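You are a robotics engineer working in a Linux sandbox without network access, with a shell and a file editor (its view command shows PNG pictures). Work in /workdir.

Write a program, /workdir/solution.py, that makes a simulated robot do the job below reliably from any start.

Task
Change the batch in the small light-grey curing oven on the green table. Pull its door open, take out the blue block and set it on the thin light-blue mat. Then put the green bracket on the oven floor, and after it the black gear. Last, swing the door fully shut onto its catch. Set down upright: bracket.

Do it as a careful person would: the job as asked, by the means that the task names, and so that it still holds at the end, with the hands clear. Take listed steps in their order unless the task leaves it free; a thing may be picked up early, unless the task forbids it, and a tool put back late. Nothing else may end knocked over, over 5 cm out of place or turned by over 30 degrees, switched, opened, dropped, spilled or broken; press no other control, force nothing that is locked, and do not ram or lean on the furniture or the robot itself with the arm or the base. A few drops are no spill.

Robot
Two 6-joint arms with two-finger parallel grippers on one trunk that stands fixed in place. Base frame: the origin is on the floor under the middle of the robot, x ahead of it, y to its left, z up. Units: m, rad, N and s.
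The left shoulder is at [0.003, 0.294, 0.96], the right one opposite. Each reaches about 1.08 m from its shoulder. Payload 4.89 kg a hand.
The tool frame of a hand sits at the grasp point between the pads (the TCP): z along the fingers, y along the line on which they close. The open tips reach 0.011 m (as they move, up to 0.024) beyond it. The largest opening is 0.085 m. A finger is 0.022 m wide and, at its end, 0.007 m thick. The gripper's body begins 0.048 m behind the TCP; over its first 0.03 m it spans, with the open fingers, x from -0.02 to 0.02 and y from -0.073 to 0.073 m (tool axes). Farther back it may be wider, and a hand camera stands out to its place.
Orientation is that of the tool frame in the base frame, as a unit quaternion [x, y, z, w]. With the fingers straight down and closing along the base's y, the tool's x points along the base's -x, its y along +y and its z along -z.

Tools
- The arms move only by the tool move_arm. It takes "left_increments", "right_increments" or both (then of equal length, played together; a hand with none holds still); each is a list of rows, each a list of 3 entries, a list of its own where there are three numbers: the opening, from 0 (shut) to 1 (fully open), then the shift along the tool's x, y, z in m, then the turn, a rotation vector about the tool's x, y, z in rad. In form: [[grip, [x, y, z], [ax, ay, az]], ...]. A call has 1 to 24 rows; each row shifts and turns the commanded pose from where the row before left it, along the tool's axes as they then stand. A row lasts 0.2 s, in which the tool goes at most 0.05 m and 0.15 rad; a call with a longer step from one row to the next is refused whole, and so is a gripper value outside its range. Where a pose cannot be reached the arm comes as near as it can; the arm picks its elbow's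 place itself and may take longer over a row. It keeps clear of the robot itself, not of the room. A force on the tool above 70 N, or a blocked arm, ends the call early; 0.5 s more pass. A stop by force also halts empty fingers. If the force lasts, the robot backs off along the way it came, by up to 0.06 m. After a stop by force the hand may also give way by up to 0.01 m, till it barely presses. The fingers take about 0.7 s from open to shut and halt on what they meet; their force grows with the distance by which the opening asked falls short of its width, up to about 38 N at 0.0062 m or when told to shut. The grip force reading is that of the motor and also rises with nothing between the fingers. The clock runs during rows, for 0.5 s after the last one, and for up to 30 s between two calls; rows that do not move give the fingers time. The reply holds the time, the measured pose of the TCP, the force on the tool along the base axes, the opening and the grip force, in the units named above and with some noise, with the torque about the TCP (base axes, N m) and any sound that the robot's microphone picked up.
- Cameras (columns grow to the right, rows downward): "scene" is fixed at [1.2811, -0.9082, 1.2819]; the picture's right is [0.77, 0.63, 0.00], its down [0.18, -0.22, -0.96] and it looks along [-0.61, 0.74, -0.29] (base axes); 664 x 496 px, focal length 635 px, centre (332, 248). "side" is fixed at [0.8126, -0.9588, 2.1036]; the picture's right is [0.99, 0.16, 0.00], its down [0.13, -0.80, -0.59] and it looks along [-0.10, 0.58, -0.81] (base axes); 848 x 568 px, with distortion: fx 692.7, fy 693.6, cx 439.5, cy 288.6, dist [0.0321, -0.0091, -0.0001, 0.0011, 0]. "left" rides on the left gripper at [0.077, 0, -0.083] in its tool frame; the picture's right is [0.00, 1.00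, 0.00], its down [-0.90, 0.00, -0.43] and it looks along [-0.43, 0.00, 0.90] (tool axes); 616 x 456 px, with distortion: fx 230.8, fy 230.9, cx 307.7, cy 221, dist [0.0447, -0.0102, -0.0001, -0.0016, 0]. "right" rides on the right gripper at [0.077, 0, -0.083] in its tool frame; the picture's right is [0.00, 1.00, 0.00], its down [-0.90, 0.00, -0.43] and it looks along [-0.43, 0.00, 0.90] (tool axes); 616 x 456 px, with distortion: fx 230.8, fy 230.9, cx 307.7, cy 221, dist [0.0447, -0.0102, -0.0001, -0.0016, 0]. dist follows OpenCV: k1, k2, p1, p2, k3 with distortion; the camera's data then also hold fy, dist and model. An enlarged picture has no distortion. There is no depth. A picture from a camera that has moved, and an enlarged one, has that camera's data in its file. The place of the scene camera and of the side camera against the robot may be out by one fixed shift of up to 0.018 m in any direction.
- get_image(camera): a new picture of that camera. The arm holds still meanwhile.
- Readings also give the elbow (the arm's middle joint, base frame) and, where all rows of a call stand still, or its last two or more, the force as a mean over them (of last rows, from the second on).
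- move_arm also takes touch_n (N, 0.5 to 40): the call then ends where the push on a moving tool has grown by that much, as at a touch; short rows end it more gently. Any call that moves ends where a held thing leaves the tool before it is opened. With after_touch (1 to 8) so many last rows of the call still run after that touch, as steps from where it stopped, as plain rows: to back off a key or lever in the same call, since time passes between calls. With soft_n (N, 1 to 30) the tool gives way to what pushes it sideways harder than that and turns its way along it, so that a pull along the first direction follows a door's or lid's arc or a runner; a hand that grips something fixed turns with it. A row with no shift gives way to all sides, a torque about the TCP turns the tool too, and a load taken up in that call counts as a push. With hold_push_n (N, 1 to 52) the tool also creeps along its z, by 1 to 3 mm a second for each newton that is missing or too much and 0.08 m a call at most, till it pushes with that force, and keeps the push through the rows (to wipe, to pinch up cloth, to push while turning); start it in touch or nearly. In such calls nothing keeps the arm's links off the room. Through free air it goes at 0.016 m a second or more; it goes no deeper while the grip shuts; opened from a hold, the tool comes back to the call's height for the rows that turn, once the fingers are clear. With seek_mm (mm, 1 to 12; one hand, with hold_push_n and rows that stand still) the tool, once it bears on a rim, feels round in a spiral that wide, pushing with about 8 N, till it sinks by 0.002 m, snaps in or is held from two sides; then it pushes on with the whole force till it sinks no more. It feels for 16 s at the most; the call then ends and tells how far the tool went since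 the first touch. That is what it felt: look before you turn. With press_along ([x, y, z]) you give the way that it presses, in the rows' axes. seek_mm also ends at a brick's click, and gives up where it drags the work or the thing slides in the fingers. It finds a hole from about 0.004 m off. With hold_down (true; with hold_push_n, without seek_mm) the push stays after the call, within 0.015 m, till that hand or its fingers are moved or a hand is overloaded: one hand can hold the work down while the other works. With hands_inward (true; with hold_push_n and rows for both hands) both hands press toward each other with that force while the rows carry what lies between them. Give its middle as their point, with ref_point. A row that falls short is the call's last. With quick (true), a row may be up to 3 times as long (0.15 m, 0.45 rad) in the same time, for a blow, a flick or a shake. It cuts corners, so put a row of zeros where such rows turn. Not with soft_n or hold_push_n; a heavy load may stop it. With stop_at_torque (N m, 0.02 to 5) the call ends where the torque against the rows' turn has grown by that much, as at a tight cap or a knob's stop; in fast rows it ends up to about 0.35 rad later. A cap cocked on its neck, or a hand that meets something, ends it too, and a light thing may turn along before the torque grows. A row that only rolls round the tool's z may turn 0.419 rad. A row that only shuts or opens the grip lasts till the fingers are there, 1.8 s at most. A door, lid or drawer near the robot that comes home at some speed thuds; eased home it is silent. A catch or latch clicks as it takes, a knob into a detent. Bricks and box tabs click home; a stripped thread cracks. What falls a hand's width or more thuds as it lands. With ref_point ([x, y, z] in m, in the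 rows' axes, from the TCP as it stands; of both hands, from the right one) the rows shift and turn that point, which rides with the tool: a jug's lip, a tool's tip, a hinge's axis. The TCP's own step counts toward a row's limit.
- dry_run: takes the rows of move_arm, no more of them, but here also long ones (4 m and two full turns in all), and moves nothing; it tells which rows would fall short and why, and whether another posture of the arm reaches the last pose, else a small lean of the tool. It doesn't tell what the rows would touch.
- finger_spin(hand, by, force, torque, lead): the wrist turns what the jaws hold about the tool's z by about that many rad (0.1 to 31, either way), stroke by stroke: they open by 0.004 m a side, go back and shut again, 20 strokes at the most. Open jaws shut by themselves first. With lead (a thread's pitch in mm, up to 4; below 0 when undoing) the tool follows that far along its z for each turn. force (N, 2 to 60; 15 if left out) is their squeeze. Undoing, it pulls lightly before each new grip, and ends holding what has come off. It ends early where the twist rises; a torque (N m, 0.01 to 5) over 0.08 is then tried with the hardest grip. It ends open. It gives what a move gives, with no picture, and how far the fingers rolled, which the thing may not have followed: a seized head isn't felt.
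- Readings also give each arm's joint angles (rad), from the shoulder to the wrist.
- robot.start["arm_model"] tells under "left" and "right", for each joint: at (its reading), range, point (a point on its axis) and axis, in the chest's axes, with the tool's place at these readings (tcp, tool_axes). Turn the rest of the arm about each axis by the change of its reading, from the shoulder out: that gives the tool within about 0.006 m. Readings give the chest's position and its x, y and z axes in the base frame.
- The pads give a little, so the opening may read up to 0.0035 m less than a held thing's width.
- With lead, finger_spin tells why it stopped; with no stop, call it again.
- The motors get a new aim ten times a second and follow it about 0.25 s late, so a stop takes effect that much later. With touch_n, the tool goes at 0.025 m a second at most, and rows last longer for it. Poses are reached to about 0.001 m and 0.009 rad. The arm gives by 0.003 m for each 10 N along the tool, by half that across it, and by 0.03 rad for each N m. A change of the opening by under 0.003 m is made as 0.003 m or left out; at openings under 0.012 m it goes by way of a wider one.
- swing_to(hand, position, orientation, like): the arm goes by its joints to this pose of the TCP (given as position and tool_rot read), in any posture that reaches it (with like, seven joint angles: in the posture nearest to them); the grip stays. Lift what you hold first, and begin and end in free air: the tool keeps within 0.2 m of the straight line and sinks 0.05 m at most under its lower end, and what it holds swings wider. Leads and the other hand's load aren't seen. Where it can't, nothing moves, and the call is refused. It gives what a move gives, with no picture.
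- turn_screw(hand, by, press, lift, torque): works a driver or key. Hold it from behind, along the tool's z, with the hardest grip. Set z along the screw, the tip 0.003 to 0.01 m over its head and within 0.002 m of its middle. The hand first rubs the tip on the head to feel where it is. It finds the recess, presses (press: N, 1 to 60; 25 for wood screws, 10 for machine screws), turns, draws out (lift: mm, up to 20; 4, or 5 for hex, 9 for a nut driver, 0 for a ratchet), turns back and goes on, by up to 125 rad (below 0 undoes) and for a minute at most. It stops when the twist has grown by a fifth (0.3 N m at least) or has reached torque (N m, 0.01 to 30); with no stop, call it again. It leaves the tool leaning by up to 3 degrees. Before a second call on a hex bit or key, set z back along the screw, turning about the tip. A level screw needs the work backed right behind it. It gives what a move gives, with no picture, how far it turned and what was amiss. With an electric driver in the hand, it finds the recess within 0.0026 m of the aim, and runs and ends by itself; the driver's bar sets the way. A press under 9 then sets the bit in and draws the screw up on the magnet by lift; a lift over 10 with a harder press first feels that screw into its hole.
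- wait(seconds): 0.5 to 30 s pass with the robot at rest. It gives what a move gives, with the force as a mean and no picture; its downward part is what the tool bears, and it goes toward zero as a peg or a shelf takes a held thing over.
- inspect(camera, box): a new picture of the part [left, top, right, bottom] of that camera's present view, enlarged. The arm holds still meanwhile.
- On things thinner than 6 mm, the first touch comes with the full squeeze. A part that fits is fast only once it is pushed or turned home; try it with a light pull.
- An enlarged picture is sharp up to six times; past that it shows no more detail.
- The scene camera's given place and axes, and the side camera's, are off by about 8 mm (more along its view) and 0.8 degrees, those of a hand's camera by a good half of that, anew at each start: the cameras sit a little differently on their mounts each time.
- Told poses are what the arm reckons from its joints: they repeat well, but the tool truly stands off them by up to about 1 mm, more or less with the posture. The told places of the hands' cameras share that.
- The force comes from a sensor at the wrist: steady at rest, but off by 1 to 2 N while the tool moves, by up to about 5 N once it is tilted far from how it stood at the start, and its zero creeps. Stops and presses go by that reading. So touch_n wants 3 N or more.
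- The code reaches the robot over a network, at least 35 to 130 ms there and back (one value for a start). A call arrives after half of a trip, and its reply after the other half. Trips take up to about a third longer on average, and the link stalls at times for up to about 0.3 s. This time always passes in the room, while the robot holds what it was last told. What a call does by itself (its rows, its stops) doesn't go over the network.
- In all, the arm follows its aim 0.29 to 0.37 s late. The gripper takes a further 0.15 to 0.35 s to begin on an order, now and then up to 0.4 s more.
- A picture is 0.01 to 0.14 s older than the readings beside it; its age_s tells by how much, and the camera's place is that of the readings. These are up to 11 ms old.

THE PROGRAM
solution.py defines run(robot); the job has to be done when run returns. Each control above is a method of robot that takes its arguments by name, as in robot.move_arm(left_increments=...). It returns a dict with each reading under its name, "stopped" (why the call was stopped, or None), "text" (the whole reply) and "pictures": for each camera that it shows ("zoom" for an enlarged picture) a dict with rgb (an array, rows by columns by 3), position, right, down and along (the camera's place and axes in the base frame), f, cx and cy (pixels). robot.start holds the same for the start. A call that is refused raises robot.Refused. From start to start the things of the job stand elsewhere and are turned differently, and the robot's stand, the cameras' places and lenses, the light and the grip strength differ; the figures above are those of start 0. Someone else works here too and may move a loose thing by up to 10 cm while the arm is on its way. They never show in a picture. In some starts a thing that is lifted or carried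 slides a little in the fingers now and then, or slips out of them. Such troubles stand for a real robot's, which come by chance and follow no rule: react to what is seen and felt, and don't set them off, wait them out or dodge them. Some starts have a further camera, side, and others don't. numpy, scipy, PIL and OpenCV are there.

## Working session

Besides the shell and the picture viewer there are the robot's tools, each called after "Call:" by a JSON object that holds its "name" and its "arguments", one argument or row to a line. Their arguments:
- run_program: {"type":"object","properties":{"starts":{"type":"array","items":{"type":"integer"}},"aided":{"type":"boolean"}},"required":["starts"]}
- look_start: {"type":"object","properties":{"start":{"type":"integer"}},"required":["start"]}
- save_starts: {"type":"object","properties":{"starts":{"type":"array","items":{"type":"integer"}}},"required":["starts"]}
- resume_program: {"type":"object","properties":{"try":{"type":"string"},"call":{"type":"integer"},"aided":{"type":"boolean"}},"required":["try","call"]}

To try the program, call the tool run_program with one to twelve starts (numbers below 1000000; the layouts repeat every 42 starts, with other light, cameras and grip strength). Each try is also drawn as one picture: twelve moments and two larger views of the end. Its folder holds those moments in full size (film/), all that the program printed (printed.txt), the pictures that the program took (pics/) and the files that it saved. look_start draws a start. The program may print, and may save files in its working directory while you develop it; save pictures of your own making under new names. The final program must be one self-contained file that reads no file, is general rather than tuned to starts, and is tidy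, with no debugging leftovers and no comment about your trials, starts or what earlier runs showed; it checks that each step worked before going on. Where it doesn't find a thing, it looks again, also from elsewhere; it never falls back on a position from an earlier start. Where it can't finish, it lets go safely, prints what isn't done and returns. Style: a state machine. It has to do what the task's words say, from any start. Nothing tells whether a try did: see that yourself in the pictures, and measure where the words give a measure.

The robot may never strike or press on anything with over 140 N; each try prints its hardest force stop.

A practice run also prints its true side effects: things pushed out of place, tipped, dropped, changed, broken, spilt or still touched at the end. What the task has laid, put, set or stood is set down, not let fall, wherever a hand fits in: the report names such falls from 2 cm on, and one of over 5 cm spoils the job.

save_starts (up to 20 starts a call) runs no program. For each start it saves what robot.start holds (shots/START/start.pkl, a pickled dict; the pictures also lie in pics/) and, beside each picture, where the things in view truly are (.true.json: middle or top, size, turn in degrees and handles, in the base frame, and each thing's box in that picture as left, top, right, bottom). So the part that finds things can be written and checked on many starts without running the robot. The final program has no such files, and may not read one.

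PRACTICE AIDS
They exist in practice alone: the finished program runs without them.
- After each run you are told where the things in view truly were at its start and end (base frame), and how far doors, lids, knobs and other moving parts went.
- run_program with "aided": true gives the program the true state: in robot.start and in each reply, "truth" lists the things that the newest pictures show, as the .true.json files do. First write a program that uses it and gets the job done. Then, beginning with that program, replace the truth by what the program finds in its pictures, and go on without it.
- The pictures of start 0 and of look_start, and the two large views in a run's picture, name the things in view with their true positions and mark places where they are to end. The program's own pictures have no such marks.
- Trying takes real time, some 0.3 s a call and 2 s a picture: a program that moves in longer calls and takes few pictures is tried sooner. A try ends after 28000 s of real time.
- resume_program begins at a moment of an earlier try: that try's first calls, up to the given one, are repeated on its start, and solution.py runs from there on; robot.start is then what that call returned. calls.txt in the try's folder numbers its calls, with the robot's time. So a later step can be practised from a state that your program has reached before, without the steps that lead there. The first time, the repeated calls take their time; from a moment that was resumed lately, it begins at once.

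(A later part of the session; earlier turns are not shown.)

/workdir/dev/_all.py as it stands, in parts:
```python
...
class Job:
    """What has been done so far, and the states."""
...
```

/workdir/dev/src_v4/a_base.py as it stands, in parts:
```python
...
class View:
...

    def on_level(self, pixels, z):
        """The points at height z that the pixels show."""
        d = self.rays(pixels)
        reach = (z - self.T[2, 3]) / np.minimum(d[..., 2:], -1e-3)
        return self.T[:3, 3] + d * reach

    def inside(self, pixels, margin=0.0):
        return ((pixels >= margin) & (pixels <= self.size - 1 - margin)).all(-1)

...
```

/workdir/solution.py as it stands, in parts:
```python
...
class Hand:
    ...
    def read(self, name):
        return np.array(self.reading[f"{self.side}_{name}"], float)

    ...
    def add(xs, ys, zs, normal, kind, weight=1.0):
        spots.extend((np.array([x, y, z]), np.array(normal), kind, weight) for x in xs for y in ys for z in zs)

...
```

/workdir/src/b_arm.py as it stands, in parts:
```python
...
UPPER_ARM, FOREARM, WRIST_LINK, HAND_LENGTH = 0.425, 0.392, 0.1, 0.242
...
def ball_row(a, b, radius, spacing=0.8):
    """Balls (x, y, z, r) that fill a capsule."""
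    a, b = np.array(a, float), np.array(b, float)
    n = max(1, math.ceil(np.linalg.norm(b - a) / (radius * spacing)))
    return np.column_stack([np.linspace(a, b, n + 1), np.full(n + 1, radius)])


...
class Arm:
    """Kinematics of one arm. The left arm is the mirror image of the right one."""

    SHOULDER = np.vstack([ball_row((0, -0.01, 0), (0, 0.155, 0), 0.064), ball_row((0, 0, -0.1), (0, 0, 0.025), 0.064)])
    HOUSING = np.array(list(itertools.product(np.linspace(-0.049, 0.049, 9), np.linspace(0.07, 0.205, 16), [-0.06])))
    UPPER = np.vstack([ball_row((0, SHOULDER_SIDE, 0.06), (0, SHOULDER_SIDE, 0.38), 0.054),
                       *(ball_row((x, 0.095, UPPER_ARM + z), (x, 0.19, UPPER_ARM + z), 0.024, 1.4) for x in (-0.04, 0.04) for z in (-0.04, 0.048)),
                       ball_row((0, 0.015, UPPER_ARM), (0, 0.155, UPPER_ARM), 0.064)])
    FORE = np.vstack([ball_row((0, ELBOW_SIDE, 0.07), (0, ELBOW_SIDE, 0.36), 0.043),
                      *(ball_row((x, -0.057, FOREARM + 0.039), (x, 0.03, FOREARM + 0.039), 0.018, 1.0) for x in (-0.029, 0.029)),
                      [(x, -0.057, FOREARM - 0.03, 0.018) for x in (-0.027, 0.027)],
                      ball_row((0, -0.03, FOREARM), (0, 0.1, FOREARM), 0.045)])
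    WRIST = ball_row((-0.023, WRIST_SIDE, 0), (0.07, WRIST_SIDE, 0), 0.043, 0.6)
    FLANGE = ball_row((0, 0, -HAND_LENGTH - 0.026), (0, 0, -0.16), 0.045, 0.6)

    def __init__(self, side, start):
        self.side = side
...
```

```bash
cd /workdir; cat src/h_plans.py
```

```text
# ---------------------------------------------------------------------------
# Choosing how to move
# ---------------------------------------------------------------------------

Way = collections.namedtuple("Way", "score corners")
Move = collections.namedtuple("Move", "score grasp way_in carry way_out")
Swing = collections.namedtuple("Swing", "score holds angles")
Shove = collections.namedtuple("Shove", "score way_in stroke way_out end presses")
CHOOSINESS = 1.0, 0.5, 0.15
HANDLE_OPENING, MOST_TWIST, FAIR_SCORE = 0.05, rad(60), 0.009
LIFT, SAG, DOUBT, TURNS, OPEN_ENOUGH = 0.017, 0.009, 0.004, 24, rad(88)


def score_of(plan):
    return plan.score if plan else -1.0


def first_good(plans):
    """The first plan that keeps well clear, else the best of them, else None."""
    best = None
    for plan in plans:
        best = max(best, plan, key=score_of)
        if score_of(best) > GOOD_GAP - 0.004:
            break
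    return best


class Planner:
    """Tries ways of doing each step on the model of the room and picks one that keeps well clear."""

    def __init__(self, room, hand, other):
        self.room, self.hand, self.other, self.arm = room, hand, other, hand.arm
        self.choosy = 1.0

    @property
    def least(self):
        """The least gap that will do; like the weight of all preferences, it is lowered where nothing else is left."""
        return self.choosy * LEAST_GAP

    def space(self, opening, without=None, extra=()):
        obstacles = self.room.obstacles(without) + [Balls(*self.other.balls(0.03)), *extra]
        return Space(self.arm, obstacles, opening, self.hand.snags if self.choosy > CHOOSINESS[-1] else ())

    def route(self, goal, margin=0.03):
        """A way through joint space from the present aim to a posture."""
        start = self.arm.inverse(self.hand.aim)[0][0]
        start += 2 * np.pi * np.round((self.hand.joints() - start) / (2 * np.pi))
        space = self.space(self.hand.opening)
        for gap in (margin, 0.5 * margin):
            way = space.route(start, goal, gap)
            if way is not None:
                return way
        raise Trouble("there is no free way for the arm")

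    def parking(self):
        """A posture of this arm, near the present one, that leaves the oven and the table to the other arm."""
        ends = apply(self.room.oven, [(-0.2, -0.25, 1.2), (0.0, 0.0, 1.2), (0.4, 0.0, 1.2), (0.8, -0.2, 1.2)])
        lanes = np.vstack([np.linspace(self.other.arm.base + 0.3 * UP, end, 8) for end in ends])
        busy = [Balls(lanes, np.zeros(len(lanes)))]
        q = np.array([(turn, lean, bend, lean + bend, np.pi / 2, 0.0)
                      for turn in np.arange(-0.9, 0.7, 0.15) for lean, bend in ((-0.3, 1.4), (-0.55, 1.55))])
        apart = Space(self.arm, busy, MAX_OPENING)
        links = self.arm.balls(q, apart.tool)[1:]
        room_left = np.min([gap_to(busy, middles, radii, 1) for middles, radii in links], 0)
        score = np.minimum(room_left, 0.3) - 0.03 * np.abs(q - self.hand.joints())[:, :3].sum(1)
        return q[np.argmax(score - (self.space(MAX_OPENING).gaps(q) < 0.04))]

    def viewpoint(self, eye, target, gap):
        """A posture with the hand's camera near `eye` and turned to `target` (both in the oven's frame), or None."""
        tilt = Rotation.from_rotvec((0, rad(8), 0)).as_matrix()
        for spread in (0.05, 0.11):
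            poses, costs = [], []
            for shift in spread * np.array(list(itertools.product((0, -1, 1, -2, 2), (0, -1, 1, 2), (0, 0.8)))):
                at = eye + shift
                if shielded(at, target + 0.01 * UP, self.room.door):
                    continue
                x, y, z = target - at
                for spin in np.radians(np.arange(0, 360, 30)):
                    R = tool_axes(math.atan2(y, x), math.atan2(-z, math.hypot(x, y)), spin) @ tilt
                    poses.append(self.room.oven @ pose(R, at - R @ HAND_CAMERA))
                    costs.append(6 * np.linalg.norm(shift) - 0.5 * abs(R[0, 1]))
            q, _ = self.arm.inverse(np.array(poses))
            gaps = self.space(self.hand.opening).rate(np.array(poses))
            if (gaps >= gap).any():
                costs = np.array(costs) + 0.12 * np.abs(q - self.hand.joints()).sum(1) - 10 * np.minimum(gaps, gap + 0.02)
                return q[np.argmin(np.where(gaps >= gap, costs, np.inf))]
        return None

    def swing(self, start, ends, hooked):
        """How to hold the handle while the door goes from one angle to the first of `ends` that suits.

        A hooked hand starts aslant, with one finger behind the handle.
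        """
        room, best = self.room, None
        standing = room.fixtures() + [thing.obstacle() for thing in room.things if thing.T is not None] + [Balls(*self.other.balls(0.03))]
        styles = np.radians(list(itertools.product(range(-50, 51, 10), range(-60, 61, 10), (55, 45, 35, 22), (180, 0))))
        costs = 0.008 * np.abs(np.abs(styles[:, 0]) - hooked * rad(50)) + 0.002 * np.abs(styles[:, 1] - styles[:, 0])
        costs += 0.004 * (styles[:, 2] > rad(50))

        def hold(style, angle):
            heading = np.pi / 2 + style[0] + (style[1] - style[0]) * angle / rad(100)
            return backed(door_pose(room.oven, angle) @ pose(tool_axes(heading, *style[2:]), HANDLE), 0.008)

        for end in ends:
            scores, last = np.full(len(styles), GOOD_GAP + 0.01), None
            for angle, back in [(start, 0.07), *((a, 0.0) for a in np.linspace(start, end, 8)), (end, 0.07)]:
                poses = np.array([backed(hold(style, angle), back) for style in styles])
                door = Boxes(door_pose(room.oven, angle), door_boxes(False), True)
                q, _ = self.arm.inverse(poses)
                scores = np.minimum(scores, Space(self.arm, standing + [door], HANDLE_OPENING).rate(poses))
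                if last is not None:
                    scores[np.abs(q - last).max(1) > 1.2] = -1
                last = q
            k = int(np.argmax(scores - costs))
            if best is None or scores[k] > best.score + 0.004:
                slow = np.radians(np.arange(0.5, 5, 0.5))
                angles = np.concatenate([[min(start, end)], min(start, end) + slow[slow < abs(end - start)],
                                         np.arange(min(start, end) + rad(5), max(start, end) - rad(1), rad(4)), [max(start, end)]])
                angles = angles if end > start else angles[::-1]
                best = Swing(scores[k], np.array([hold(styles[k], angle) for angle in angles]), angles)
            if best.score >= GOOD_GAP:
                break
        if best.score < self.least:
            raise Trouble("the arm can't follow the door's handle")
        return best

    def mouths(self, poses):
        """For each pose in the oven, the poses in front of it that straight ways out, more or less aslant, lead to."""
        depths = self.room.local(poses)[:, 1, 3] + 0.055
        ways = np.array([(drift, -1, 0) for drift in (0, 0.15, -0.15, 0.3, -0.3, 0.45, -0.45)]) @ self.room.oven[:3, :3].T
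        return shifted(np.repeat(poses[:, None], len(ways), 1), depths[:, None, None] * ways)

    def way_off(self, T, space, first=0):
        """The clearest way from a tool pose at a thing out into free air, rated from its `first` pose on."""
        ways = [[T, backed(T, 0.1)], [T, backed(T, 0.03), shifted(backed(T, 0.03), 0.07 * UP)], [T, shifted(T, 0.09 * UP)]]
        if self.room.in_oven(T):
            behind = -T[:3, 2] * (1, 1, 0) / math.hypot(*T[:2, 2])
            clear = np.array([shifted(T, rise * (UP + behind)) for rise in (0.012, 0.03)])
            ends = shifted(self.mouths(clear), -0.015 * self.room.oven[:3, 1])
            ways = [[T, backed(T, 0.2)]] + [[T, clear[j], ends[j, k]] for k in range(ends.shape[1]) for j in (0, 1)]
        best = Way(-2.0, None)
        for way in ways:
            best = max(best, Way(space.rate_way(through(way)[first:]), way), key=score_of)
            if best.score > GOOD_GAP + 0.005:
                break
        return best

    def retreat(self, thing):
        """The corners of a way from wherever the hand has stopped out into free air, sparing the thing if it can."""
        T, opening = self.hand.aim, self.hand.opening
        if self.space(opening).rate(T[None])[0] > GOOD_GAP and not self.room.in_oven(T):
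            return []
        beside = [thing.obstacle(None, True)] if thing and thing.T is not None else []
        ways = (self.way_off(T, self.space(opening, thing, extra), 1) for extra in (beside, []))
        return max(ways, key=lambda way: min(way.score, 0.002)).corners[1:]

    def exits(self, thing, holding, hold, T, lift):
        """The two clearest ways for a held thing from just above a resting pose into the open."""
        lifted = shifted(T, lift * UP)
        if self.room.in_oven(T):
            ways = [[lifted, mouth] for mouth in self.mouths(lifted[None])[0]]
        elif self.load_gaps(thing, lifted[None])[0] > GOOD_GAP - 0.004:
            ways = [[lifted]]
        else:
            aside = np.array([shifted(lifted, rot_z(angle) @ (0.03, 0, 0)) for angle in np.arange(12) * np.pi / 6])
            ways = [[lifted], [lifted, aside[np.argmax(self.load_gaps(thing, aside))]]]
        ways = [Way(min(self.carry_gap(thing, holding, hold, way), GOOD_GAP + 0.005), way) for way in ways]
        return [way for way in sorted(ways, key=score_of, reverse=True)[:2] if way.score >= self.least]

    def crossings(self, thing, holding, hold, first, last):
        """Corners for a held thing between two poses in the open: straight and low ones first, then detours."""
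        for rise in (0, 0.04, 0.08, 0.13):
            level = min(first[2, 3], last[2, 3]) + rise
            yield [shifted(T, (level - T[2, 3]) * UP) for T in (first, last) if abs(level - T[2, 3]) > 1e-4]
        straight = between(first, last)
        steps = np.random.default_rng(0).uniform((-0.14, -0.14, 0, -1), (0.14, 0.14, 0.09, 1), (100, 4))
        vias = np.array([shifted(straight[len(straight) // 2] @ pose(rot_z(step[3])), step[:3]) for step in steps])
        gaps = np.minimum(holding.rate(vias @ hold), self.load_gaps(thing, vias))
        for k in np.argsort(0.05 * np.linalg.norm(steps * (1, 1, 2, 0.1), axis=1) - np.minimum(gaps, 0.035))[:5]:
            yield [shifted(first, max(vias[k, 2, 3] - first[2, 3], 0.001) * UP), vias[k]]

    def carry_gap(self, thing, holding, hold, corners):
        """The least gap of the arm and of the thing that it holds along a way for that thing."""
        gap = holding.rate_way(through(corners, 0.03, 0.2) @ hold)
        return gap if gap < self.least else min(gap, self.load_gap_along(thing, through(corners, 0.02, 0.2)))

    def load_gaps(self, thing, poses):
        """How clear the thing is at each of the poses, even if it has sagged in the fingers."""
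        points = thing.skin @ poses[:, :3, :3].transpose(0, 2, 1) + poses[:, None, :3, 3]
        obstacles = self.room.obstacles(thing)
        return np.minimum(gap_to(obstacles, points, 0.0, len(thing.skin)),
                          gap_to([obstacle for obstacle in obstacles if not obstacle.touchable], points - SAG * UP, 0.0, 1))

    def load_gap_along(self, thing, poses):
        """The least gap of the thing on its way; at first it only has to get no nearer to its neighbours."""
        gaps = self.load_gaps(thing, poses)
        leaving = (np.linalg.norm(poses[:, :2, 3] - poses[0, :2, 3], axis=1) < 0.025) & (gaps > gaps[0] - 0.001)
        return np.where(leaving, np.maximum(gaps, 0.013), gaps).min()

    def move(self, thing, start, goals, goal_costs, enough=GOOD_GAP - 0.004):
        """The best way to take the thing at `start` and set it down at one of the goals, or None."""
        goal_costs = self.choosy * goal_costs
        goal_scores = np.minimum(self.load_gaps(thing, shifted(goals, 0.01 * UP)), GOOD_GAP) - goal_costs
        goals, goal_costs, goal_scores = (a[goal_scores > self.least] for a in (goals, goal_costs, goal_scores))
        if not len(goals):
            return None
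        choice = thing.grasps if self.room.stands(start) and self.choosy == 1 else thing.grasps + thing.pinches
        ups = np.unique(goals[:, 2, :3].round(3), axis=0)
        choice = [grasp for grasp in choice if (ups @ grasp.hold[:3, 2]).min() < -0.2]
        picks = np.array([start @ pose(rot_z(grasp.skew)) @ grasp.hold for grasp in choice])
        scores = np.zeros(len(picks))
        for opening in {grasp.opening for grasp in choice}:
            these = [grasp.opening == opening for grasp in choice]
            scores[these] = self.space(opening, thing, [thing.obstacle(start, True)]).rate(picks[these])
        costs = self.choosy * np.array([grasp.cost for grasp in choice])
        best, bar = None, 0.0
        for k in np.argsort(costs - np.minimum(scores, GOOD_GAP + 0.1 * (scores - GOOD_GAP))):
            if scores[k] < self.least or min(scores[k], GOOD_GAP) - costs[k] <= bar:
                continue
            move = self.move_by(thing, choice[k]._replace(cost=costs[k]), start, goals, goal_scores, goal_costs, bar)
            if move:
                best, bar = move, move.score
                if bar >= enough:
                    break
        return best

    def move_by(self, thing, grasp, start, goals, goal_scores, goal_costs, bar):
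        """The best move with this grasp, if it scores above `bar`."""
        bar += grasp.cost
        hold, holding = grasp.hold, self.space(grasp.width, thing)
        around = self.space(grasp.opening, thing, [thing.obstacle(start, True, self.choosy * DOUBT)])
        start = start @ pose(rot_z(grasp.skew))
        pick, places = start @ hold, goals @ hold
        q, usable = self.arm.inverse(places)
        turn = np.abs(q - self.arm.inverse(pick)[0])[:, [0, 4, 5]]
        usable &= (turn[:, 2] < 3.0) & (goal_scores > bar) & (places[:, 2, 2] < -0.2)
        if self.room.in_oven(goals[0]):
            usable &= places[:, :3, 2] @ self.room.oven[:3, 1] > 0.5 * np.hypot(places[:, 0, 2], places[:, 1, 2])
        usable = np.flatnonzero(usable)
        way_in = self.way_off(pick, around)
        firsts = self.exits(thing, holding, hold, start, SAG if self.room.in_oven(start) else LIFT)
        if not len(usable) or not firsts or way_in.score < max(bar, self.least):
            return None
        free = self.space(grasp.opening, thing)
        gaps = free.gaps(q[usable])
        if self.room.in_oven(goals[0]):
            hopeful = np.argsort(goal_costs[usable] - np.minimum(gaps, GOOD_GAP + 0.01))[:60]
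            usable, mouths = usable[hopeful], self.mouths(shifted(places[usable[hopeful]], LIFT * UP))
            gaps = np.minimum(gaps[hopeful], free.rate(mouths.reshape(-1, 4, 4)).reshape(len(usable), -1).max(1))
        scores = np.minimum(np.minimum(gaps, GOOD_GAP) - goal_costs[usable], goal_scores[usable])
        order = np.argsort(0.0004 * turn[usable].sum(1) - scores - 0.03 * np.minimum(gaps, 0.04))
        best = None
        for j in [j for j in order if gaps[j] >= self.least][:8]:
            goal, cost = goals[usable[j]], goal_costs[usable[j]]
            if min(scores[j], way_in.score - cost, firsts[0].score - cost) <= bar:
                continue
            way_out = self.way_off(goal @ hold, self.space(grasp.opening, thing, [thing.obstacle(goal, True)]))
            for first, last in itertools.product(firsts, self.exits(thing, holding, hold, goal, LIFT)):
                limit = min(way_in.score, way_out.score, first.score, last.score, scores[j] + cost)
                for middle in self.crossings(thing, holding, hold, first.corners[-1], last.corners[-1]):
                    if limit < self.least or limit - cost <= bar:
                        break
                    corners = first.corners + middle + last.corners[::-1]
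                    gap = min(limit, self.carry_gap(thing, holding, hold, corners))
                    if gap >= self.least and gap - cost > bar:
                        best = Move(gap - cost - grasp.cost, grasp, way_in.corners[::-1], [start, *corners, goal], way_out.corners)
                        bar = gap - cost + 0.001
        return best

    def spots(self, xs, ys, z):
        """Resting poses on a grid of the oven's frame, turned every way."""
        return self.room.oven @ np.array([flat_pose(x, y, z, yaw) for x in xs for y in ys for yaw in np.arange(TURNS) * 2 * np.pi / TURNS])

    def mat_goals(self):
        """Where the block lies wholly on the mat, the nearer its middle the better."""
        room = self.room
        x, y, _ = room.local(room.mat)[:3, 3]
        goals = self.spots(x + np.arange(-4, 5) * 0.025, y + np.arange(-2, 5) * 0.025, MAT_Z)
        places = goals[:, :3, 3]
        fits = (room.mat_margin(places) > 0.074) & (np.abs(room.local(goals)[:, 1, 3] + 0.16) < 0.085)
        return goals[fits], 0.03 * np.linalg.norm(places[fits] - room.mat[:3, 3], axis=1)

    def oven_goals(self, thing):
        """Where a thing stands well inside the oven; the bracket leaves a front corner to the gear."""
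        room = self.room
        goals = self.spots(np.arange(0.082, 0.24, 0.025), np.arange(0.075, 0.21, 0.02), FLOOR_Z)
        local = room.local(goals)
        outline = (thing.skin @ local[:, :3, :3].transpose(0, 2, 1) + local[:, None, :3, 3])[..., :2]
        inside = np.minimum(outline - (0.04, 0.044), (0.275, 0.28) - outline).min((1, 2))
        costs = np.maximum(0.01 - inside, 0) * 0.15 + np.maximum(local[:, 1, 3] - 0.12, 0) * 0.04
        if thing is room.bracket:
            lanes = np.array([(0.115, 0.0), (0.157, 0.0), (0.2, 0.0)])
            beside = outline[:, :, None] - lanes
            beside[..., 1] = np.maximum(beside[..., 1] - 0.075, 0) * 1.4
            costs += np.maximum(0.08 - np.linalg.norm(beside, axis=-1).min(1).max(1), 0) * 0.6
        return goals[inside >= 0], costs[inside >= 0]

    def table_goals(self, thing):
        """Free places on the table or the mat; while the door is still to be opened, out of its way."""
        room = self.room
        goals = self.spots(np.arange(0.1, 0.66, 0.04), np.arange(-0.25, -0.1, 0.04), TABLE_Z)
        margin = room.mat_margin(goals[:, :3, 3])
        goals[margin > 0, 2, 3] = MAT_Z
        swept = np.repeat([room.door < OPEN_ENOUGH and room.door_gap(thing, T) < 0.035 for T in goals[::TURNS]], TURNS)
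        goals = goals[(np.abs(margin) > 0.055) & ~swept]
        crowded = np.maximum(0.05 - self.load_gaps(thing, shifted(goals, 0.03 * UP)), 0)
        return goals, 0.1 * crowded + 0.01 * np.abs(room.local(goals)[:, 0, 3] - 0.35) + 0.002 * (goals[:, 2, 3] > TABLE_Z)

    def shove(self, stations, touch, poise):
        """The best way for the shut fingertips to take the block along the stations, or None.

        The fingertips act at `touch` and come and go by `poise`, both in the block's frame.
        """
        block, heading = self.room.block, yaw_of(self.room.oven)
        rolls = (0, 180) if self.choosy == 1 else (0, 180, 50, 130, 230, 310)
        styles = np.radians(list(itertools.product(range(50, 141, 5), (21, 24, 28, 33, 39, 46), rolls)))
        holds = np.array([tip_pose(rot_z(heading + turn) @ (-0.008 * math.sin(pitch), 0, 0), heading + turn, pitch, roll)
                          for turn, pitch, roll in styles])
        gaps = np.full(len(styles), GOOD_GAP + 0.01)
        checked = stations[np.linspace(0, len(stations) - 1, 4).round().astype(int)]
        spaces = [self.space(0.0, block, [block.obstacle(T, True)]) for T in checked]
        for T, space in zip(checked, spaces):
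            alive = gaps >= self.least
            gaps[alive] = np.minimum(gaps[alive], space.rate(shifted(holds[alive], apply(T, poise))))
        best = None
        for j in np.argsort(0.002 * np.abs(styles[:, 1] - rad(33)) - gaps)[:5]:
            if gaps[j] < self.least or best and best.score >= min(gaps[j], GOOD_GAP):
                continue
            way_in, way_out = (self.way_off(shifted(holds[j], apply(checked[k], poise)), spaces[k]) for k in (0, -1))
            score = min(gaps[j], way_in.score, way_out.score, GOOD_GAP)
            if score >= self.least and (best is None or score > best.score):
                stroke = [shifted(holds[j], apply(T, touch)) for T in stations]
                best = Shove(score, way_in.corners[::-1], stroke, way_out.corners, stations[-1], touch[2] > 0.02)
        return best

    def drag(self, start, goal):
        """Draws the block along the oven's floor with the fingertips pressed on its top."""
        stations = through([start, goal], 0.008)
        if len(stations) < 4 or self.load_gaps(self.room.block, shifted(stations[-1:], 0.01 * UP))[0] < 0.012:
            return None
        near = np.sign((self.arm.base - start[:3, 3]) @ start[:3, :3])
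        return first_good(self.shove(stations, (x * near[0], y * near[1], 0.025), (x * near[0], y * near[1], 0.033))
                          for x, y in ((0.012, 0), (0.028, 0.008), (0.028, -0.008), (0, 0.01), (-0.02, 0.006), (0.035, 0.015)))

    def twist(self, start, turn):
        """Turns the block by pushing a long side near one end; it pivots about a point beyond the other end."""

        def by(end):
            pivot, side = pose(None, (-0.08 * end, 0, 0)), -end * np.sign(turn)
            stations = np.array([start @ pivot @ pose(rot_z(angle)) @ np.linalg.inv(pivot)
                                 for angle in np.linspace(0, turn, 2 + int(abs(turn) / 0.05))])
            walls = self.load_gaps(self.room.block, shifted(stations, 0.01 * UP))
            if walls.min() < min(0.012, walls[0]) or self.room.local(stations)[:, 1, 3].min() < 0.055:
                return None
            return self.shove(stations, (0.033 * end, 0.034 * side, 0.005), (0.033 * end, 0.048 * side, 0.005))

        return first_good(by(end) for end in (1, -1))

    def handiness(self, thing, poses):
        """For each pose of the thing, the gap left by the best grasp that suits the oven; best if it points into it."""
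        plain = [grasp for grasp in thing.grasps if grasp.cost < 0.002 and grasp.hold[2, 2] > -0.8]
        picks = poses[:, None] @ np.array([grasp.hold for grasp in plain])
        inward = picks[..., :3, 2] @ self.room.oven[:3, 1]
        tried = inward > (0.4 if self.room.in_oven(poses[0]) else -0.4)
        gaps = np.full(inward.shape, -1.0)
        gaps[tried] = self.space(plain[0].opening, thing).rate(picks[tried])
        return (np.minimum(gaps, GOOD_GAP + 0.01) - 0.012 * np.maximum(0.4 - inward, 0)).max(1)

    def staging(self, thing, taker):
        """A move to a place on the table from which the taker's arm can well put the thing into the oven, or None."""
        goals, costs = self.table_goals(thing)
        handy = np.repeat(taker.handiness(thing, goals[::TURNS]), TURNS) if thing.is_round else taker.handiness(thing, goals)
        other = (np.linalg.norm(goals[:, :2, 3] - thing.T[:2, 3], axis=1) > 0.03) & (handy > 0)
        costs = costs + 0.4 * np.maximum(GOOD_GAP + 0.005 - handy, 0)
        return self.move(thing, thing.T, goals[other], costs[other] - costs[other].min(initial=1.0), GOOD_GAP - 0.007)

    def righting(self, thing):
        """A move that sets a fallen thing upright or else turns it halfway, with its top toward the arm; or None."""
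        is_block, rests = thing is self.room.block, np.array([thing.rest(up) for up in thing.halfway])
        goals, costs = self.mat_goals() if is_block else self.table_goals(thing)
        upright = self.move(thing, thing.T, goals, costs, FAIR_SCORE) if is_block else self.staging(thing, self)
        if upright or not len(goals):
            return upright
        best = np.argsort(costs, kind="stable")[:12 * TURNS:2]
        goals, costs = (goals[best, None] @ rests).reshape(-1, 4, 4), np.repeat(costs[best], len(rests))
        toward = self.arm.base - goals[:, :3, 3]
        costs += 0.008 * (1 - (goals[:, :3, 2] * toward).sum(1) / np.linalg.norm(toward, axis=1))
        turned = (goals[:, :3, 2] @ thing.T[:3, 2] < 0.9) | (goals[:, 2, :3] @ thing.T[2, :3] < 0.9)
        return self.move(thing, thing.T, goals[turned], costs[turned] - costs.min(), FAIR_SCORE + 0.003)

    def freeing(self):
        """A short drag that takes the block on the table away from what keeps the fingers off it, or None."""
        room, start = self.room, self.room.block.T
        ways = [rot_z(yaw_of(room.oven) + rad(angle))[:, 0] for angle in (-90, -60, -120, -30, -150, 0, 180)]
        there = np.array([shifted(start, far * way) for far in (0.03, 0.05, 0.07) for way in ways])
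        free = self.load_gaps(room.block, shifted(there, 0.01 * UP)) > 0.012
        return first_good(self.drag(start, T) for T in there[free] if self.move(room.block, T, *self.mat_goals(), FAIR_SCORE))

    def arrangement(self):
        """The next shove toward a pose from which the block can be taken out, or None."""
        room, start = self.room, self.room.block.T
        yaw = yaw_of(room.local(start))

        def places(yaw):
            return room.oven @ np.array([flat_pose(x, y, FLOOR_Z, yaw) for x in np.arange(0.1, 0.23, 0.03) for y in (0.07, 0.1, 0.135)])

        there = places(yaw)
        far = np.linalg.norm(there[:, :3, 3] - start[:3, 3], axis=1)
        handy = self.handiness(room.block, there)
        drag = first_good(self.drag(start, there[k]) for k in np.argsort(0.01 * far - handy)[:4]
                          if handy[k] > 0.016 and score_of(self.move(room.block, there[k], *self.mat_goals())) > FAIR_SCORE + 0.002)
        if drag:
            return drag
        yaws = np.radians(np.arange(45, 146, 10))
        turns = wrap(2 * (yaws - yaw)) / 2
        choice = ndimage.uniform_filter1d([np.sort(self.handiness(room.block, places(aim)))[-3:].mean() for aim in yaws], 3)
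        turn = np.clip(turns[np.argmax(choice - 0.004 * np.abs(turns) - (np.abs(turns) < rad(8)))], -MOST_TWIST, MOST_TWIST)
        for part in (1.0, 0.6, 0.35):
            twist = self.twist(start, part * turn)
            if score_of(twist) > 0.012:
                return twist
            scores = np.array([score_of(self.twist(T, part * turn)) for T in there])
            drag = first_good(self.drag(start, there[k]) for k in np.argsort(0.01 * far - scores)[:6]
                              if scores[k] > max(score_of(twist) + 0.003, 0))
            if drag or twist:
                return drag or twist
        return first_good(self.drag(start, there[k]) for k in np.argsort(-handy)[:6] if far[k] > 0.06)

    def next_step(self, thing, may_prepare):
        """The move that takes the thing where it belongs or, where that is tight, a step that makes it easier."""
        room, step = self.room, None
        goals = self.mat_goals() if thing is room.block else self.oven_goals(thing)
        for self.choosy in CHOOSINESS:
            if not room.stands(thing.T):
                step, may_prepare = self.righting(thing), False
            elif room.door > OPEN_ENOUGH:
                step = self.move(thing, thing.T, *goals)
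            if score_of(step) < FAIR_SCORE and may_prepare and thing is not room.block:
                aside = self.staging(thing, self)
                if not step or aside and min(aside.score, score_of(self.move(thing, aside.carry[-1], *goals))) > step.score + 0.002:
                    step = aside
            elif score_of(step) < FAIR_SCORE and may_prepare and room.in_oven(thing.T):
                step = self.arrangement() or step
            elif not step and may_prepare:
                step = self.freeing()
            if step:
                break
        self.choosy = 1.0
        return step
```

```bash
cd /workdir; cat src/i_job.py
```

```text
# ---------------------------------------------------------------------------
# The job as a state machine: each state does one step, checks it and returns the next state
# ---------------------------------------------------------------------------

# Places of the hand's camera and what it is turned to, in the oven's frame.
SURVEY_VIEWS = [((0.12, -0.30, 1.30), (0.27, -0.02, 1.02)), ((0.20, -0.20, 1.36), (0.18, -0.17, 0.9)),
                ((0.45, -0.38, 1.28), (0.42, -0.05, 0.95)), ((0.72, -0.22, 1.28), (0.45, -0.05, 0.95)),
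                ((0.52, -0.06, 1.26), (0.54, 0.0, 0.9))]
INSIDE_VIEWS = [((0.16, -0.22, 1.14), (0.16, 0.17, 0.94)), ((0.22, -0.08, 1.10), (0.16, 0.17, 0.94))]
SIDE_VIEWS = [((0.09, -0.10, 1.08), (0.22, 0.2, 0.94)), ((0.27, -0.10, 1.08), (0.1, 0.2, 0.94))]
ROUND_ABOUT = [(0.0, -0.10, 0.23), (0.15, -0.10, 0.16), (0.03, -0.21, 0.14), (-0.11, -0.13, 0.17)]
DOOR_VIEWS = [((0.24, -0.30, 1.33), (0.08, -0.10, 1.05)), ((0.36, -0.20, 1.30), (0.10, -0.10, 1.05))]
BACK_OF_FLOOR = list(itertools.product(np.linspace(0.07, 0.25, 5), np.linspace(0.19, 0.31, 4), [FLOOR_Z]))
WIDE_OPEN = np.radians([103, 98, 93])
ENOUGH_EDGES, GUARD_N = 100, 10.0
FAINT, CLEAR = 0.3, {False: 0.62, True: 0.5}
MOST_TROUBLES, MOST_ROUNDS, MOST_SHOVES, MOST_STAGINGS, MOST_SHUTTINGS = 12, 80, 12, 6, 3


class Job:
    """What has been done so far, and the states."""

    def __init__(self, robot):
        self.robot = robot
        self.hand, self.other = self.hands = [Hand(robot, side) for side in ("left", "right")]
        self.room = self.planner = self.main = self.thing = self.step = None
        self.mounts, self.trail, self.doubted = {}, [], []
        self.surveyed = self.holding = self.at_handle = self.door_unsure = self.reviewed = False
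        self.latched = True
        self.unsure, self.strayed, self.dropped = set(), set(), set()
        self.count = collections.Counter()
        self.overview = [self.view(picture, camera) for camera, picture in robot.start["pictures"].items()]

    # --- Looking ---

    def view(self, picture, camera):
        view = View(picture, camera)
        view.T = nudged(view.told, self.mounts.get(camera, np.zeros(6)))
        view.in_front = [hand.balls(0.003) for hand in self.hands]
        view.door = self.room.door if self.room else 0.0
        return view

    def picture(self, hand, spot=None):
        """A view from the hand's camera. If the points `spot` lie in the dark, it is enlarged there, which exposes it anew."""
        hand.rest()
        reply = self.robot.get_image(camera=hand.side)
        view = self.view(reply["pictures"][hand.side], hand.side)
        box = None if spot is None else dark_part(view, spot)
        if box:
            debug_view(view, reply, self, "dim")  # DBG
            view = self.view(self.robot.inspect(camera=hand.side, box=box)["pictures"]["zoom"], hand.side)
        debug_view(view, reply, self)  # DBG
        return view

    def look(self, places, gap, spot=None):
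        """Views from those of the places that the arm can get to."""
        views = []
        for eye, target in places:
            posture = self.planner.viewpoint(np.array(eye), np.array(target), gap)
            if posture is not None:
                self.hand.travel(self.planner.route(posture, max(gap, 0.03)))
                debug_tag("round" if len(places) == 4 and gap < 0.03 else "inside" if gap == 0.02 else "door" if places is DOOR_VIEWS else "close" if gap < 0.03 else "search" if self.surveyed else "survey")  # DBG
                views.append(self.picture(self.hand, spot))
        return views

    def spot_of(self, thing):
        """The points at which a picture has to be bright enough to show the thing's colour; the black gear needs none."""
        return None if thing is self.room.gear else thing.core()

    def note(self, thing, T):
        thing.T = T
        self.unsure.discard(thing)
        self.strayed.discard(thing)
        return True

    def recognise(self, thing, views, in_oven, near=None):
        """Notes where the thing stands if the views show it; faintly will do at the very place where it is expected."""
        found = find_thing(self.room, views, thing, in_oven, near) if views else None
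        found = debug_found(self, thing, found, in_oven)  # DBG
        if found is None:
            return False
        T, match = found
        expected = near is not None and thing not in self.strayed and pose_gap(T, near)[0] < 0.015
        return match > (FAINT if expected else CLEAR[in_oven]) and self.note(thing, T)

    def look_closely(self, thing):
        """Looks for the thing standing round its last place, and anew at what lies about it."""
        room = self.room
        if room.in_oven(thing.T):
            return self.recognise(thing, self.look(INSIDE_VIEWS, 0.02, self.spot_of(thing)), True, thing.T)
        at = room.local(thing.T)[:3, 3]
        views = self.look([(at + offset, at) for offset in ((0.0, -0.05, 0.27), (0.09, -0.13, 0.24))], 0.025)
        if views and thing is room.block:
            room.mat = find_mat(room, views)
        if not self.recognise(thing, views, False, thing.T):
            return False
        if self.surveyed and thing is not room.block:
            room.clutter = Clutter(room.oven, np.minimum(room.clutter.heights, clutter_heights(room, views)))
        return True

    def examine(self, thing):
        """Looks for the thing from several sides of its last place, however it may lie there."""
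        room = self.room
        at = apply(room.local(thing.T), thing.middle)
        deep = room.in_oven(thing.T) and at[1] > 0.08
        turn = rot_z((0.0, 0.5, -0.4)[self.count["examinations"] % 3])
        self.count["examinations"] += 1
        places = INSIDE_VIEWS + SIDE_VIEWS if deep else [(at + turn @ offset, at) for offset in ROUND_ABOUT]
        views = self.look(places, 0.022, self.spot_of(thing))
        found = find_lying(room, views, thing, thing.T) if views else None
        debug_lying(self, thing, found)  # DBG
        return found is not None and found[1] > CLEAR[deep] and self.note(thing, found[0])

    def look_at(self, thing):
        if thing in self.strayed or not self.room.stands(thing.T):
            return self.examine(thing)
        return self.look_closely(thing) or self.examine(thing)

    def seek(self, thing):
        """Looks for the thing at its last place, then in the oven and over the whole table. Tells whether it is found."""
        room, last = self.room, thing.T
        if last is not None and self.look_at(thing):
            return True
        searches = [(INSIDE_VIEWS, 0.02, None), (INSIDE_VIEWS[1:] + SIDE_VIEWS, 0.02, apply(room.oven, BACK_OF_FLOOR))]
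        for places, gap, spot in searches * int(room.door > OPEN_ENOUGH) + [(SURVEY_VIEWS[1:], 0.04, None)]:
            views, in_oven = self.look(places, gap, spot), places[0] in INSIDE_VIEWS
            found = find_thing(room, views, thing, in_oven) if views else None
            found = debug_found(self, thing, found, in_oven)  # DBG
            if found and found[1] > FAINT:
                thing.T = found[0]
                if self.look_at(thing) if found[1] > CLEAR[in_oven] else self.examine(thing):
                    return True
        thing.T = last
        self.unsure.add(thing)
        return False

    def still_there(self):
        """Whether the hand's camera shows the thing where it is expected; less strictly if it was doubted there in vain."""
        thing = self.thing
        in_vain = sum(pose_gap(T, thing.T)[0] < 0.012 for T in self.doubted)
        if in_vain > 1:
            return True
        debug_tag("check")  # DBG
        offset, match = seen_offset(self.room, self.picture(self.hand, self.spot_of(thing)), thing)
        debug_note("still there", thing.name, round(offset, 4), match and round(match, 2))  # DBG
        if match is None or (offset < 0.014 and match > 0.1 if in_vain else offset < 0.008 and match > 0.3):
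            return True
        self.doubted.append(thing.T)
        return False

    # --- Small steps ---

    def work_with(self, hand):
        self.hand, self.other = hand, self.hands[hand is self.hands[0]]
        self.planner = Planner(self.room, self.hand, self.other)

    def go_to(self, T, opening):
        """Takes the hand through free air to a pose, where it opens as asked."""
        self.hand.grip(min(self.hand.opening, opening))
        self.hand.travel(self.planner.route(self.hand.arm.inverse(T)[0][0]))
        self.hand.grip(opening)

    def reach(self, way_in, opening):
        """Brings the hand to the thing, looking on the way. If the thing has moved, it goes back and returns False."""
        self.go_to(way_in[0], opening)
        self.unsure.add(self.thing)
        poses = through(way_in, 0.02)
        near = max(1, int(np.argmax(np.linalg.norm(poses[:, :3, 3] - poses[-1, :3, 3], axis=1) < 0.06)))
        for first, end in ((1, 1), (1, near), (near, len(poses))):
            self.hand.follow(poses[first:end], touch_n=GUARD_N)
            if not self.still_there():
                self.hand.follow(poses[:end - 1][::-1])
                return False
        return True

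    def holds(self, width, skew=0.0):
        """Whether the fingers have stopped on something of this width; taken askew, it may stay askew between them."""
        return -0.0045 < self.hand.width() - width < 0.003 + 0.05 * abs(skew)

    def holds_thing(self):
        return self.holds(self.step.grasp.width, self.step.grasp.skew)

    def swing_door(self, ends):
        """Takes the handle and leads the door round its hinge."""
        hand, room = self.hand, self.room
        swing = self.planner.swing(room.door, ends, room.door == 0 and self.count["pulls"] > 2)
        self.go_to(backed(swing.holds[0], 0.07), HANDLE_OPENING)
        self.at_handle = self.door_unsure = True
        hand.heard_click = False
        hand.line(swing.holds[0], touch_n=GUARD_N)
        hand.grip(0.0)
        stages = np.digitize(swing.angles, np.radians([2.7, 7, 45]))
        for part in np.split(np.arange(len(stages)), np.union1d([1], np.flatnonzero(np.diff(stages)) + 1)):
            hand.follow(swing.holds[part])
            if not self.holds(2 * HANDLE_RADIUS):
                raise Trouble("the fingers don't hold the door's handle")
            room.door = swing.angles[part[-1]]

    def is_placed(self, thing):
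        room = self.room
        if thing.T is None or thing in self.strayed | self.dropped:
            return False
        outline = apply(thing.T, thing.skin)
        if thing is room.block:
            return not room.in_oven(thing.T) and room.mat_margin(outline).min() > 0.01 and room.door_gap(thing, thing.T) > 0.012
        inside = apply(np.linalg.inv(room.oven), outline)[:, 1].min() > DOOR_HI[1] + 0.012
        return inside and room.in_oven(thing.T) and room.stands(thing.T)

    # --- States: getting to know the room ---

    def find_oven(self):
        oven, _, edges = best_oven(self.overview, oven_guesses(self.overview))
        debug_oven(self.robot, oven, f"first {edges:.0f}")  # DBG
        if edges < ENOUGH_EDGES:
            self.count["glances"] += 1
            return self.glance if self.count["glances"] <= 3 else self.give_up
        self.room = Room(oven)
        stand = apply(oven, (0.16, -0.65, 0.96))
        self.main = min(self.hands, key=lambda hand: np.linalg.norm(hand.arm.base - stand))
        self.work_with(self.main)
        for hand in self.hands:
            hand.arm.spare(self.room.table_top(), hand.joints()[0])
        return self.park

    def glance(self):
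        """Each hand rises a little and tips its camera for a further view."""
        tip = ((0, -0.3, 0), (0, 0, 0.7), (0, 0, -1.4))[self.count["glances"] - 1]
        for hand in self.hands:
            hand.line(nudged(shifted(hand.aim, 0.04 * UP), (0, 0, 0, *tip)), touch_n=GUARD_N)
            self.overview.append(self.picture(hand))
        return self.find_oven

    def park(self):
        planner = Planner(self.room, self.other, self.hand)
        self.other.travel(planner.route(planner.parking(), 0.05))
        return self.choose if self.surveyed else self.survey

    def survey(self):
        room, seen = self.room, {}
        for _ in range(2):
            missing = [place for place in SURVEY_VIEWS if not seen.get(place)]
            seen.update({place: self.look([place], 0.045) for place in missing})
            views = sum(seen.values(), [])
            if not views:
                raise Trouble("the arm can't get to look at the table")
            if missing:
                oven, mounts, edges = best_oven(views, [room.oven])
                debug_oven(self.robot, oven, f"survey {len(views)} {edges:.0f}")  # DBG
                if edges < ENOUGH_EDGES:
                    self.overview += views
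                    self.room = None
                    raise Trouble("the oven isn't where it seemed to be")
                room.oven, self.mounts = oven, mounts
                room.tone = table_tone(room, views)
                room.mat = find_mat(room, views)
                self.hand.arm.spare(room.table_top(), self.hand.joints()[0])
        if room.mat is None:
            raise Trouble("the mat isn't to be seen")
        room.mat_tone = mat_tone(room, views)
        for thing in (room.bracket, room.gear):
            self.recognise(thing, views, False)
            if not self.seek(thing):
                raise Trouble(f"the {thing.name} isn't to be seen")
        room.clutter = Clutter(room.oven, clutter_heights(room, views))
        self.unsure.add(room.block)
        self.surveyed = True
        return self.choose

    # --- States: the job ---

    def choose(self):
        """Picks the first step that is still to be done."""
        room = self.room
        self.count["rounds"] += 1
        if self.count["rounds"] > MOST_ROUNDS or self.count["troubles"] > MOST_TROUBLES:
            return self.give_up
        if self.door_unsure:
            return self.check_door
        waiting = [thing for thing in room.things if not self.is_placed(thing)]
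        if not waiting:
            if room.door == 0 and self.latched:
                return self.withdraw
            return self.shut_door if self.reviewed else self.review
        self.reviewed = False
        if room.door < OPEN_ENOUGH:
            waiting = [thing for thing in (room.bracket, room.gear)
                       if thing in self.strayed or room.door_gap(thing, thing.T) < 0.012]
            if not waiting:
                return self.open_door
        self.thing = waiting[0]
        return self.locate if self.thing in self.unsure else self.plan

    def open_door(self):
        self.count["pulls"] += 1
        self.swing_door(WIDE_OPEN)
        return self.leave_handle

    def leave_handle(self):
        self.at_handle = False
        self.latched |= self.hand.heard_click
        self.hand.grip(HANDLE_OPENING)
        self.hand.line(backed(self.hand.aim, 0.07))
        return self.check_door

    def check_door(self):
        self.hand.grip(0.0)
        views = self.look(DOOR_VIEWS, 0.04)
        if not views:
            raise Trouble("the door isn't to be seen")
        angle = door_angle(self.room, views)
        debug_door(self, angle)  # DBG
        if abs(angle - self.room.door) > rad(3):
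            self.room.door = angle if angle > rad(1.6) else 0.0
        self.latched &= self.room.door == 0
        self.door_unsure = False
        return self.choose

    def locate(self):
        self.hand.grip(0.0)
        if not self.seek(self.thing) and not self.is_placed(self.thing):
            raise Trouble(f"the {self.thing.name} isn't to be seen")
        return self.choose if self.hand is self.main else self.change_hands

    def plan(self):
        room, thing = self.room, self.thing
        most = MOST_SHOVES if thing is room.block else MOST_STAGINGS
        self.step = self.planner.next_step(thing, self.count[thing] < most)
        if self.step is None and not room.in_oven(thing.T) and self.count[thing] < most:
            self.count[thing] += 1
            return self.change_hands
        if self.step is None:
            self.unsure.add(thing)
            raise Trouble(f"there is no way to move the {thing.name}")
        debug_plan(self)  # DBG
        if isinstance(self.step, Shove):
            return self.shove
        self.count[thing] += thing is not room.block and not room.in_oven(self.step.carry[-1])
        return self.approach

    def change_hands(self):
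        """The arms trade roles: the second one fetches what the main one can't take, then gives way again."""
        self.work_with(self.other)
        self.park()
        return self.choose if self.hand is self.main else self.fetch

    def fetch(self):
        if self.thing is self.room.block:
            self.step = self.planner.next_step(self.thing, False)
        else:
            self.step = self.planner.staging(self.thing, Planner(self.room, self.other, self.hand))
        if self.step is None:
            self.unsure.add(self.thing)
            raise Trouble(f"neither arm can take the {self.thing.name}")
        debug_plan(self)  # DBG
        return self.approach

    def shove(self):
        """Draws or turns the block on the oven's floor toward a pose in which it can be grasped."""
        hand, shove = self.hand, self.step
        if not self.reach(shove.way_in, 0.0):
            return self.locate
        self.count[self.thing] += 1
        if shove.presses:
            if not hand.lower(0.016, 4.0):
                raise Trouble("the fingertips didn't meet the block")
            sunk = hand.aim[2, 3] - shove.stroke[0][2, 3]
            hand.follow(shifted(shove.stroke[1:], sunk * UP), hold_push_n=6.0, press_along=(-hand.aim[2, :3]).tolist())
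        else:
            hand.line(*shove.stroke, step=0.005, touch_n=2 * GUARD_N)
        self.thing.T = shove.end
        hand.line(*shove.way_out)
        return self.locate

    def approach(self):
        return self.grasp if self.reach(self.step.way_in, self.step.grasp.opening) else self.locate

    def grasp(self):
        self.strayed.add(self.thing)
        self.hand.grip(0.0)
        if not self.holds_thing():
            raise Trouble(f"the fingers didn't get hold of the {self.thing.name}")
        self.holding = True
        return self.carry

    def carry(self):
        hand, move = self.hand, self.step
        for before, T in zip(move.carry, move.carry[1:-1]):
            self.trail.append(hand.aim)
            debug_drop(self, before, T)  # DBG
            if before is move.carry[0]:
                hand.line(T @ move.grasp.hold, step=0.004)
            elif self.room.in_oven(before) or self.room.in_oven(T):
                hand.line(T @ move.grasp.hold, step=0.02, touch_n=1.5 * GUARD_N)
            else:
                hand.line(T @ move.grasp.hold, step=0.02)
            if not self.holds_thing():
                raise Trouble(f"the {self.thing.name} has slipped from the fingers")
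            debug_carried(self)  # DBG
        self.trail = []
        return self.set_down

    def set_down(self):
        hand, move, thing = self.hand, self.step, self.thing
        if not hand.lower(hand.aim[2, 3] - move.way_out[0][2, 3] + 0.009, 4.0):
            raise Trouble(f"the {thing.name} met nothing to stand on")
        debug_note("set down dz", round(hand.aim[2, 3] - move.way_out[0][2, 3], 4))  # DBG
        hand.grip(move.grasp.opening)
        self.holding, thing.T = False, move.carry[-1]
        self.strayed.discard(thing)
        self.dropped.discard(thing)
        hand.line(*move.way_out[1:], touch_n=GUARD_N)
        return self.locate

    def review(self):
        """Makes sure, before the door is shut, that all three things are where they belong."""
        room = self.room
        self.hand.grip(0.0)
        if room.door > OPEN_ENOUGH:
            views = self.look(INSIDE_VIEWS, 0.02)
            for thing in (room.bracket, room.gear):
                if not self.recognise(thing, views, True, thing.T):
                    self.seek(thing)
        self.seek(room.block)
        self.reviewed = True
        return self.choose

    def shut_door(self):
        hand = self.hand
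        self.count["shuttings"] += 1
        if self.count["shuttings"] > MOST_SHUTTINGS:
            return self.give_up
        self.swing_door([0.0])
        home = shifted(hand.aim, 0.012 * self.room.oven[:3, 1])
        hand.feel(between(hand.aim, home, 0.001), touch_n=12.0 if hand.heard_click else 40.0)
        debug_note("click", hand.heard_click)  # DBG
        return self.leave_handle

    def withdraw(self):
        """Takes the hand well away and makes sure that the door has left the block on the mat."""
        block = self.room.block
        self.recognise(block, self.look(SURVEY_VIEWS[1:2], 0.04), False, block.T)
        if not self.is_placed(block):
            return self.choose
        print("Done: the block is on the mat, the bracket and the gear are in the oven, and its door is shut.")

    # --- States: when a step has failed ---

    def after(self, trouble):
        """The next step toward an empty hand in free air."""
        print(f"Trouble: {str(trouble)[:120]}")
        debug_note("TROUBLE", trouble)  # DBG
        self.count["troubles"] += 1
        if self.at_handle:
            return self.leave_handle
        if self.holding:
            return self.put_back if self.trail else self.let_go
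        return self.draw_back if self.count["troubles"] <= MOST_TROUBLES + 2 else self.give_up

    def put_back(self):
        """Takes the held thing back along the way that it came."""
        trail, self.trail = self.trail, []
        if self.holds_thing():
            self.hand.line(*trail[:0:-1], step=0.02, touch_n=2 * GUARD_N)
        return self.let_go

    def let_go(self):
        """Lowers the thing till it stands, if it is still in the fingers."""
        held = self.hand.aim @ np.linalg.inv(self.step.grasp.hold)
        self.holding, self.thing.T = False, self.room.under(held)
        if self.hand.width() > 0.003:
            self.hand.lower(self.hand.aim[2, 3] - TABLE_Z, 4.0)
        elif held[2, 3] - self.thing.T[2, 3] > 0.025:
            self.dropped.add(self.thing)
        return self.draw_back

    def draw_back(self):
        hand = self.hand
        if hand.opening == 0 and hand.width() > 0.002:
            hand.grip(min(hand.width() + 0.025, MAX_OPENING))
        if self.surveyed:
            hand.line(*self.planner.retreat(self.thing), touch_n=2 * GUARD_N)
        if self.count["troubles"] > MOST_TROUBLES:
            return self.give_up
        if not self.surveyed:
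            return self.park if self.room else self.find_oven
        return self.choose if hand is self.main else self.change_hands

    def give_up(self):
        room = self.room
        if not self.surveyed:
            print("Not done: nothing was moved, as the oven, the mat, the bracket and the gear weren't all found.")
            return
        undone = [f"the {thing.name} isn't {'on the mat' if thing is room.block else 'in the oven'}"
                  for thing in room.things if not self.is_placed(thing)]
        undone += ["the door isn't known to be shut on its catch"] * (self.door_unsure or not self.latched)
        print("Not done: " + "; ".join(undone or ["the hand isn't clear of the door"]) + ".")


def run(robot):
    job = Job(robot)
    state = job.find_oven
    while state:
        debug_state(job, state)  # DBG
        try:
            state = state()
        except (Trouble, robot.Refused) as trouble:
            state = job.after(trouble)
```

```bash
cd /workdir; head -5 src/a_base.py; cat > dev/final.py <<'EOF'
import glob, re, py_compile
parts = []
for f in sorted(glob.glob('/workdir/src/*.py')):
    lines = [l for l in open(f).read().splitlines() if '# DBG' not in l]
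    parts.append('\n'.join(lines).strip('\n'))
open('/workdir/solution.py', 'w').write('\n\n\n'.join(parts) + '\n')
py_compile.compile('/workdir/solution.py')
EOF
python3 dev/final.py; wc solution.py; grep -n -i "debug\|DBG\|truth\|open(" solution.py; awk 'length>140{print FILENAME": "FNR": "length}' solution.py; python3 -m pyflakes solution.py 2>&1 | head; python3 - <<'EOF'
import ast,re,collections
src=open('/workdir/solution.py').read()
t=ast.parse(src)
words=collections.Counter(re.findall(r'[A-Za-z_][A-Za-z_0-9]*',src))
names=set()
for n in ast.walk(t):
    if isinstance(n,(ast.FunctionDef,ast.ClassDef)): names.add(n.name)
    if isinstance(n,ast.Name) and isinstance(n.ctx,ast.Store): names.add(n.id)
    if isinstance(n,ast.Attribute) and isinstance(n.ctx,ast.Store): names.add(n.attr)
    if isinstance(n,ast.arg): names.add(n.arg)
print([n for n in names if words[n]<2])
# unused locals / args
for f in ast.walk(t):
    if isinstance(f,ast.FunctionDef):
        st={n.id for n in ast.walk(f) if isinstance(n,ast.Name) and isinstance(n.ctx,ast.Store)}|{a.arg for a in f.args.args}
        ld={n.id for n in ast.walk(f) if isinstance(n,ast.Name) and isinstance(n.ctx,ast.Load)}
        u=st-ld-{'_','self'}
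        if u: print(f.name,u)
# undefined globals
import builtins
defined=set(dir(builtins))|names|{'collections','itertools','math','cv2','np','ndimage','optimize','Rotation','trouble'}
print({n.id for n in ast.walk(t) if isinstance(n,ast.Name) and n.id not in defined})
EOF
```

```text
import collections
import itertools
import math

import cv2
  2230  13714 114891 solution.py
solution.py: 224: 147
python3.13: No module named pyflakes
['run', 'on_level']
set()
```

```bash
cd /workdir; grep -n "on_level" dev/*.py | grep -v "^dev/sol_\|^dev/_" | head; python3 - <<'EOF'
import re
p='/workdir/src/a_base.py'
s=open(p).read()
a=s.index('    def on_level(self')
b=s.index('    def inside(self')
s=s[:a]+s[b:]
doc='''"""Changes the batch in the curing oven.

The robot finds the oven, the mat and the loose things in its pictures. It opens the door, sets the block on the mat,
stands the bracket and then the gear on the oven's floor and shuts the door onto its catch. Each move is tried out
on a model of the room first, and each step is checked before the next begins. The states are the methods of Job.
"""

'''
s=doc+s
open(p,'w').write(s)
p='/workdir/src/b_arm.py'
s=open(p).read()
s=s.replace('''                       *(ball_row((x, 0.095, UPPER_ARM + z), (x, 0.19, UPPER_ARM + z), 0.024, 1.4) for x in (-0.04, 0.04) for z in (-0.04, 0.048)),
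''','''                       *(ball_row((x, 0.095, UPPER_ARM + z), (x, 0.19, UPPER_ARM + z), 0.024, 1.4)
                         for x in (-0.04, 0.04) for z in (-0.04, 0.048)),
''')
open(p,'w').write(s)
EOF
grep -n "\.rays(" src/*.py; grep -n "rays" dev/dbg.py dev/fake.py dev/mc.py dev/mcf.py | head
```

```text
dev/t22.py:15:            if k=='close' and np.linalg.norm(gg[0].on_level(gg[0].c,0.9)[:2]-t['centre'][:2])>0.11: continue
```

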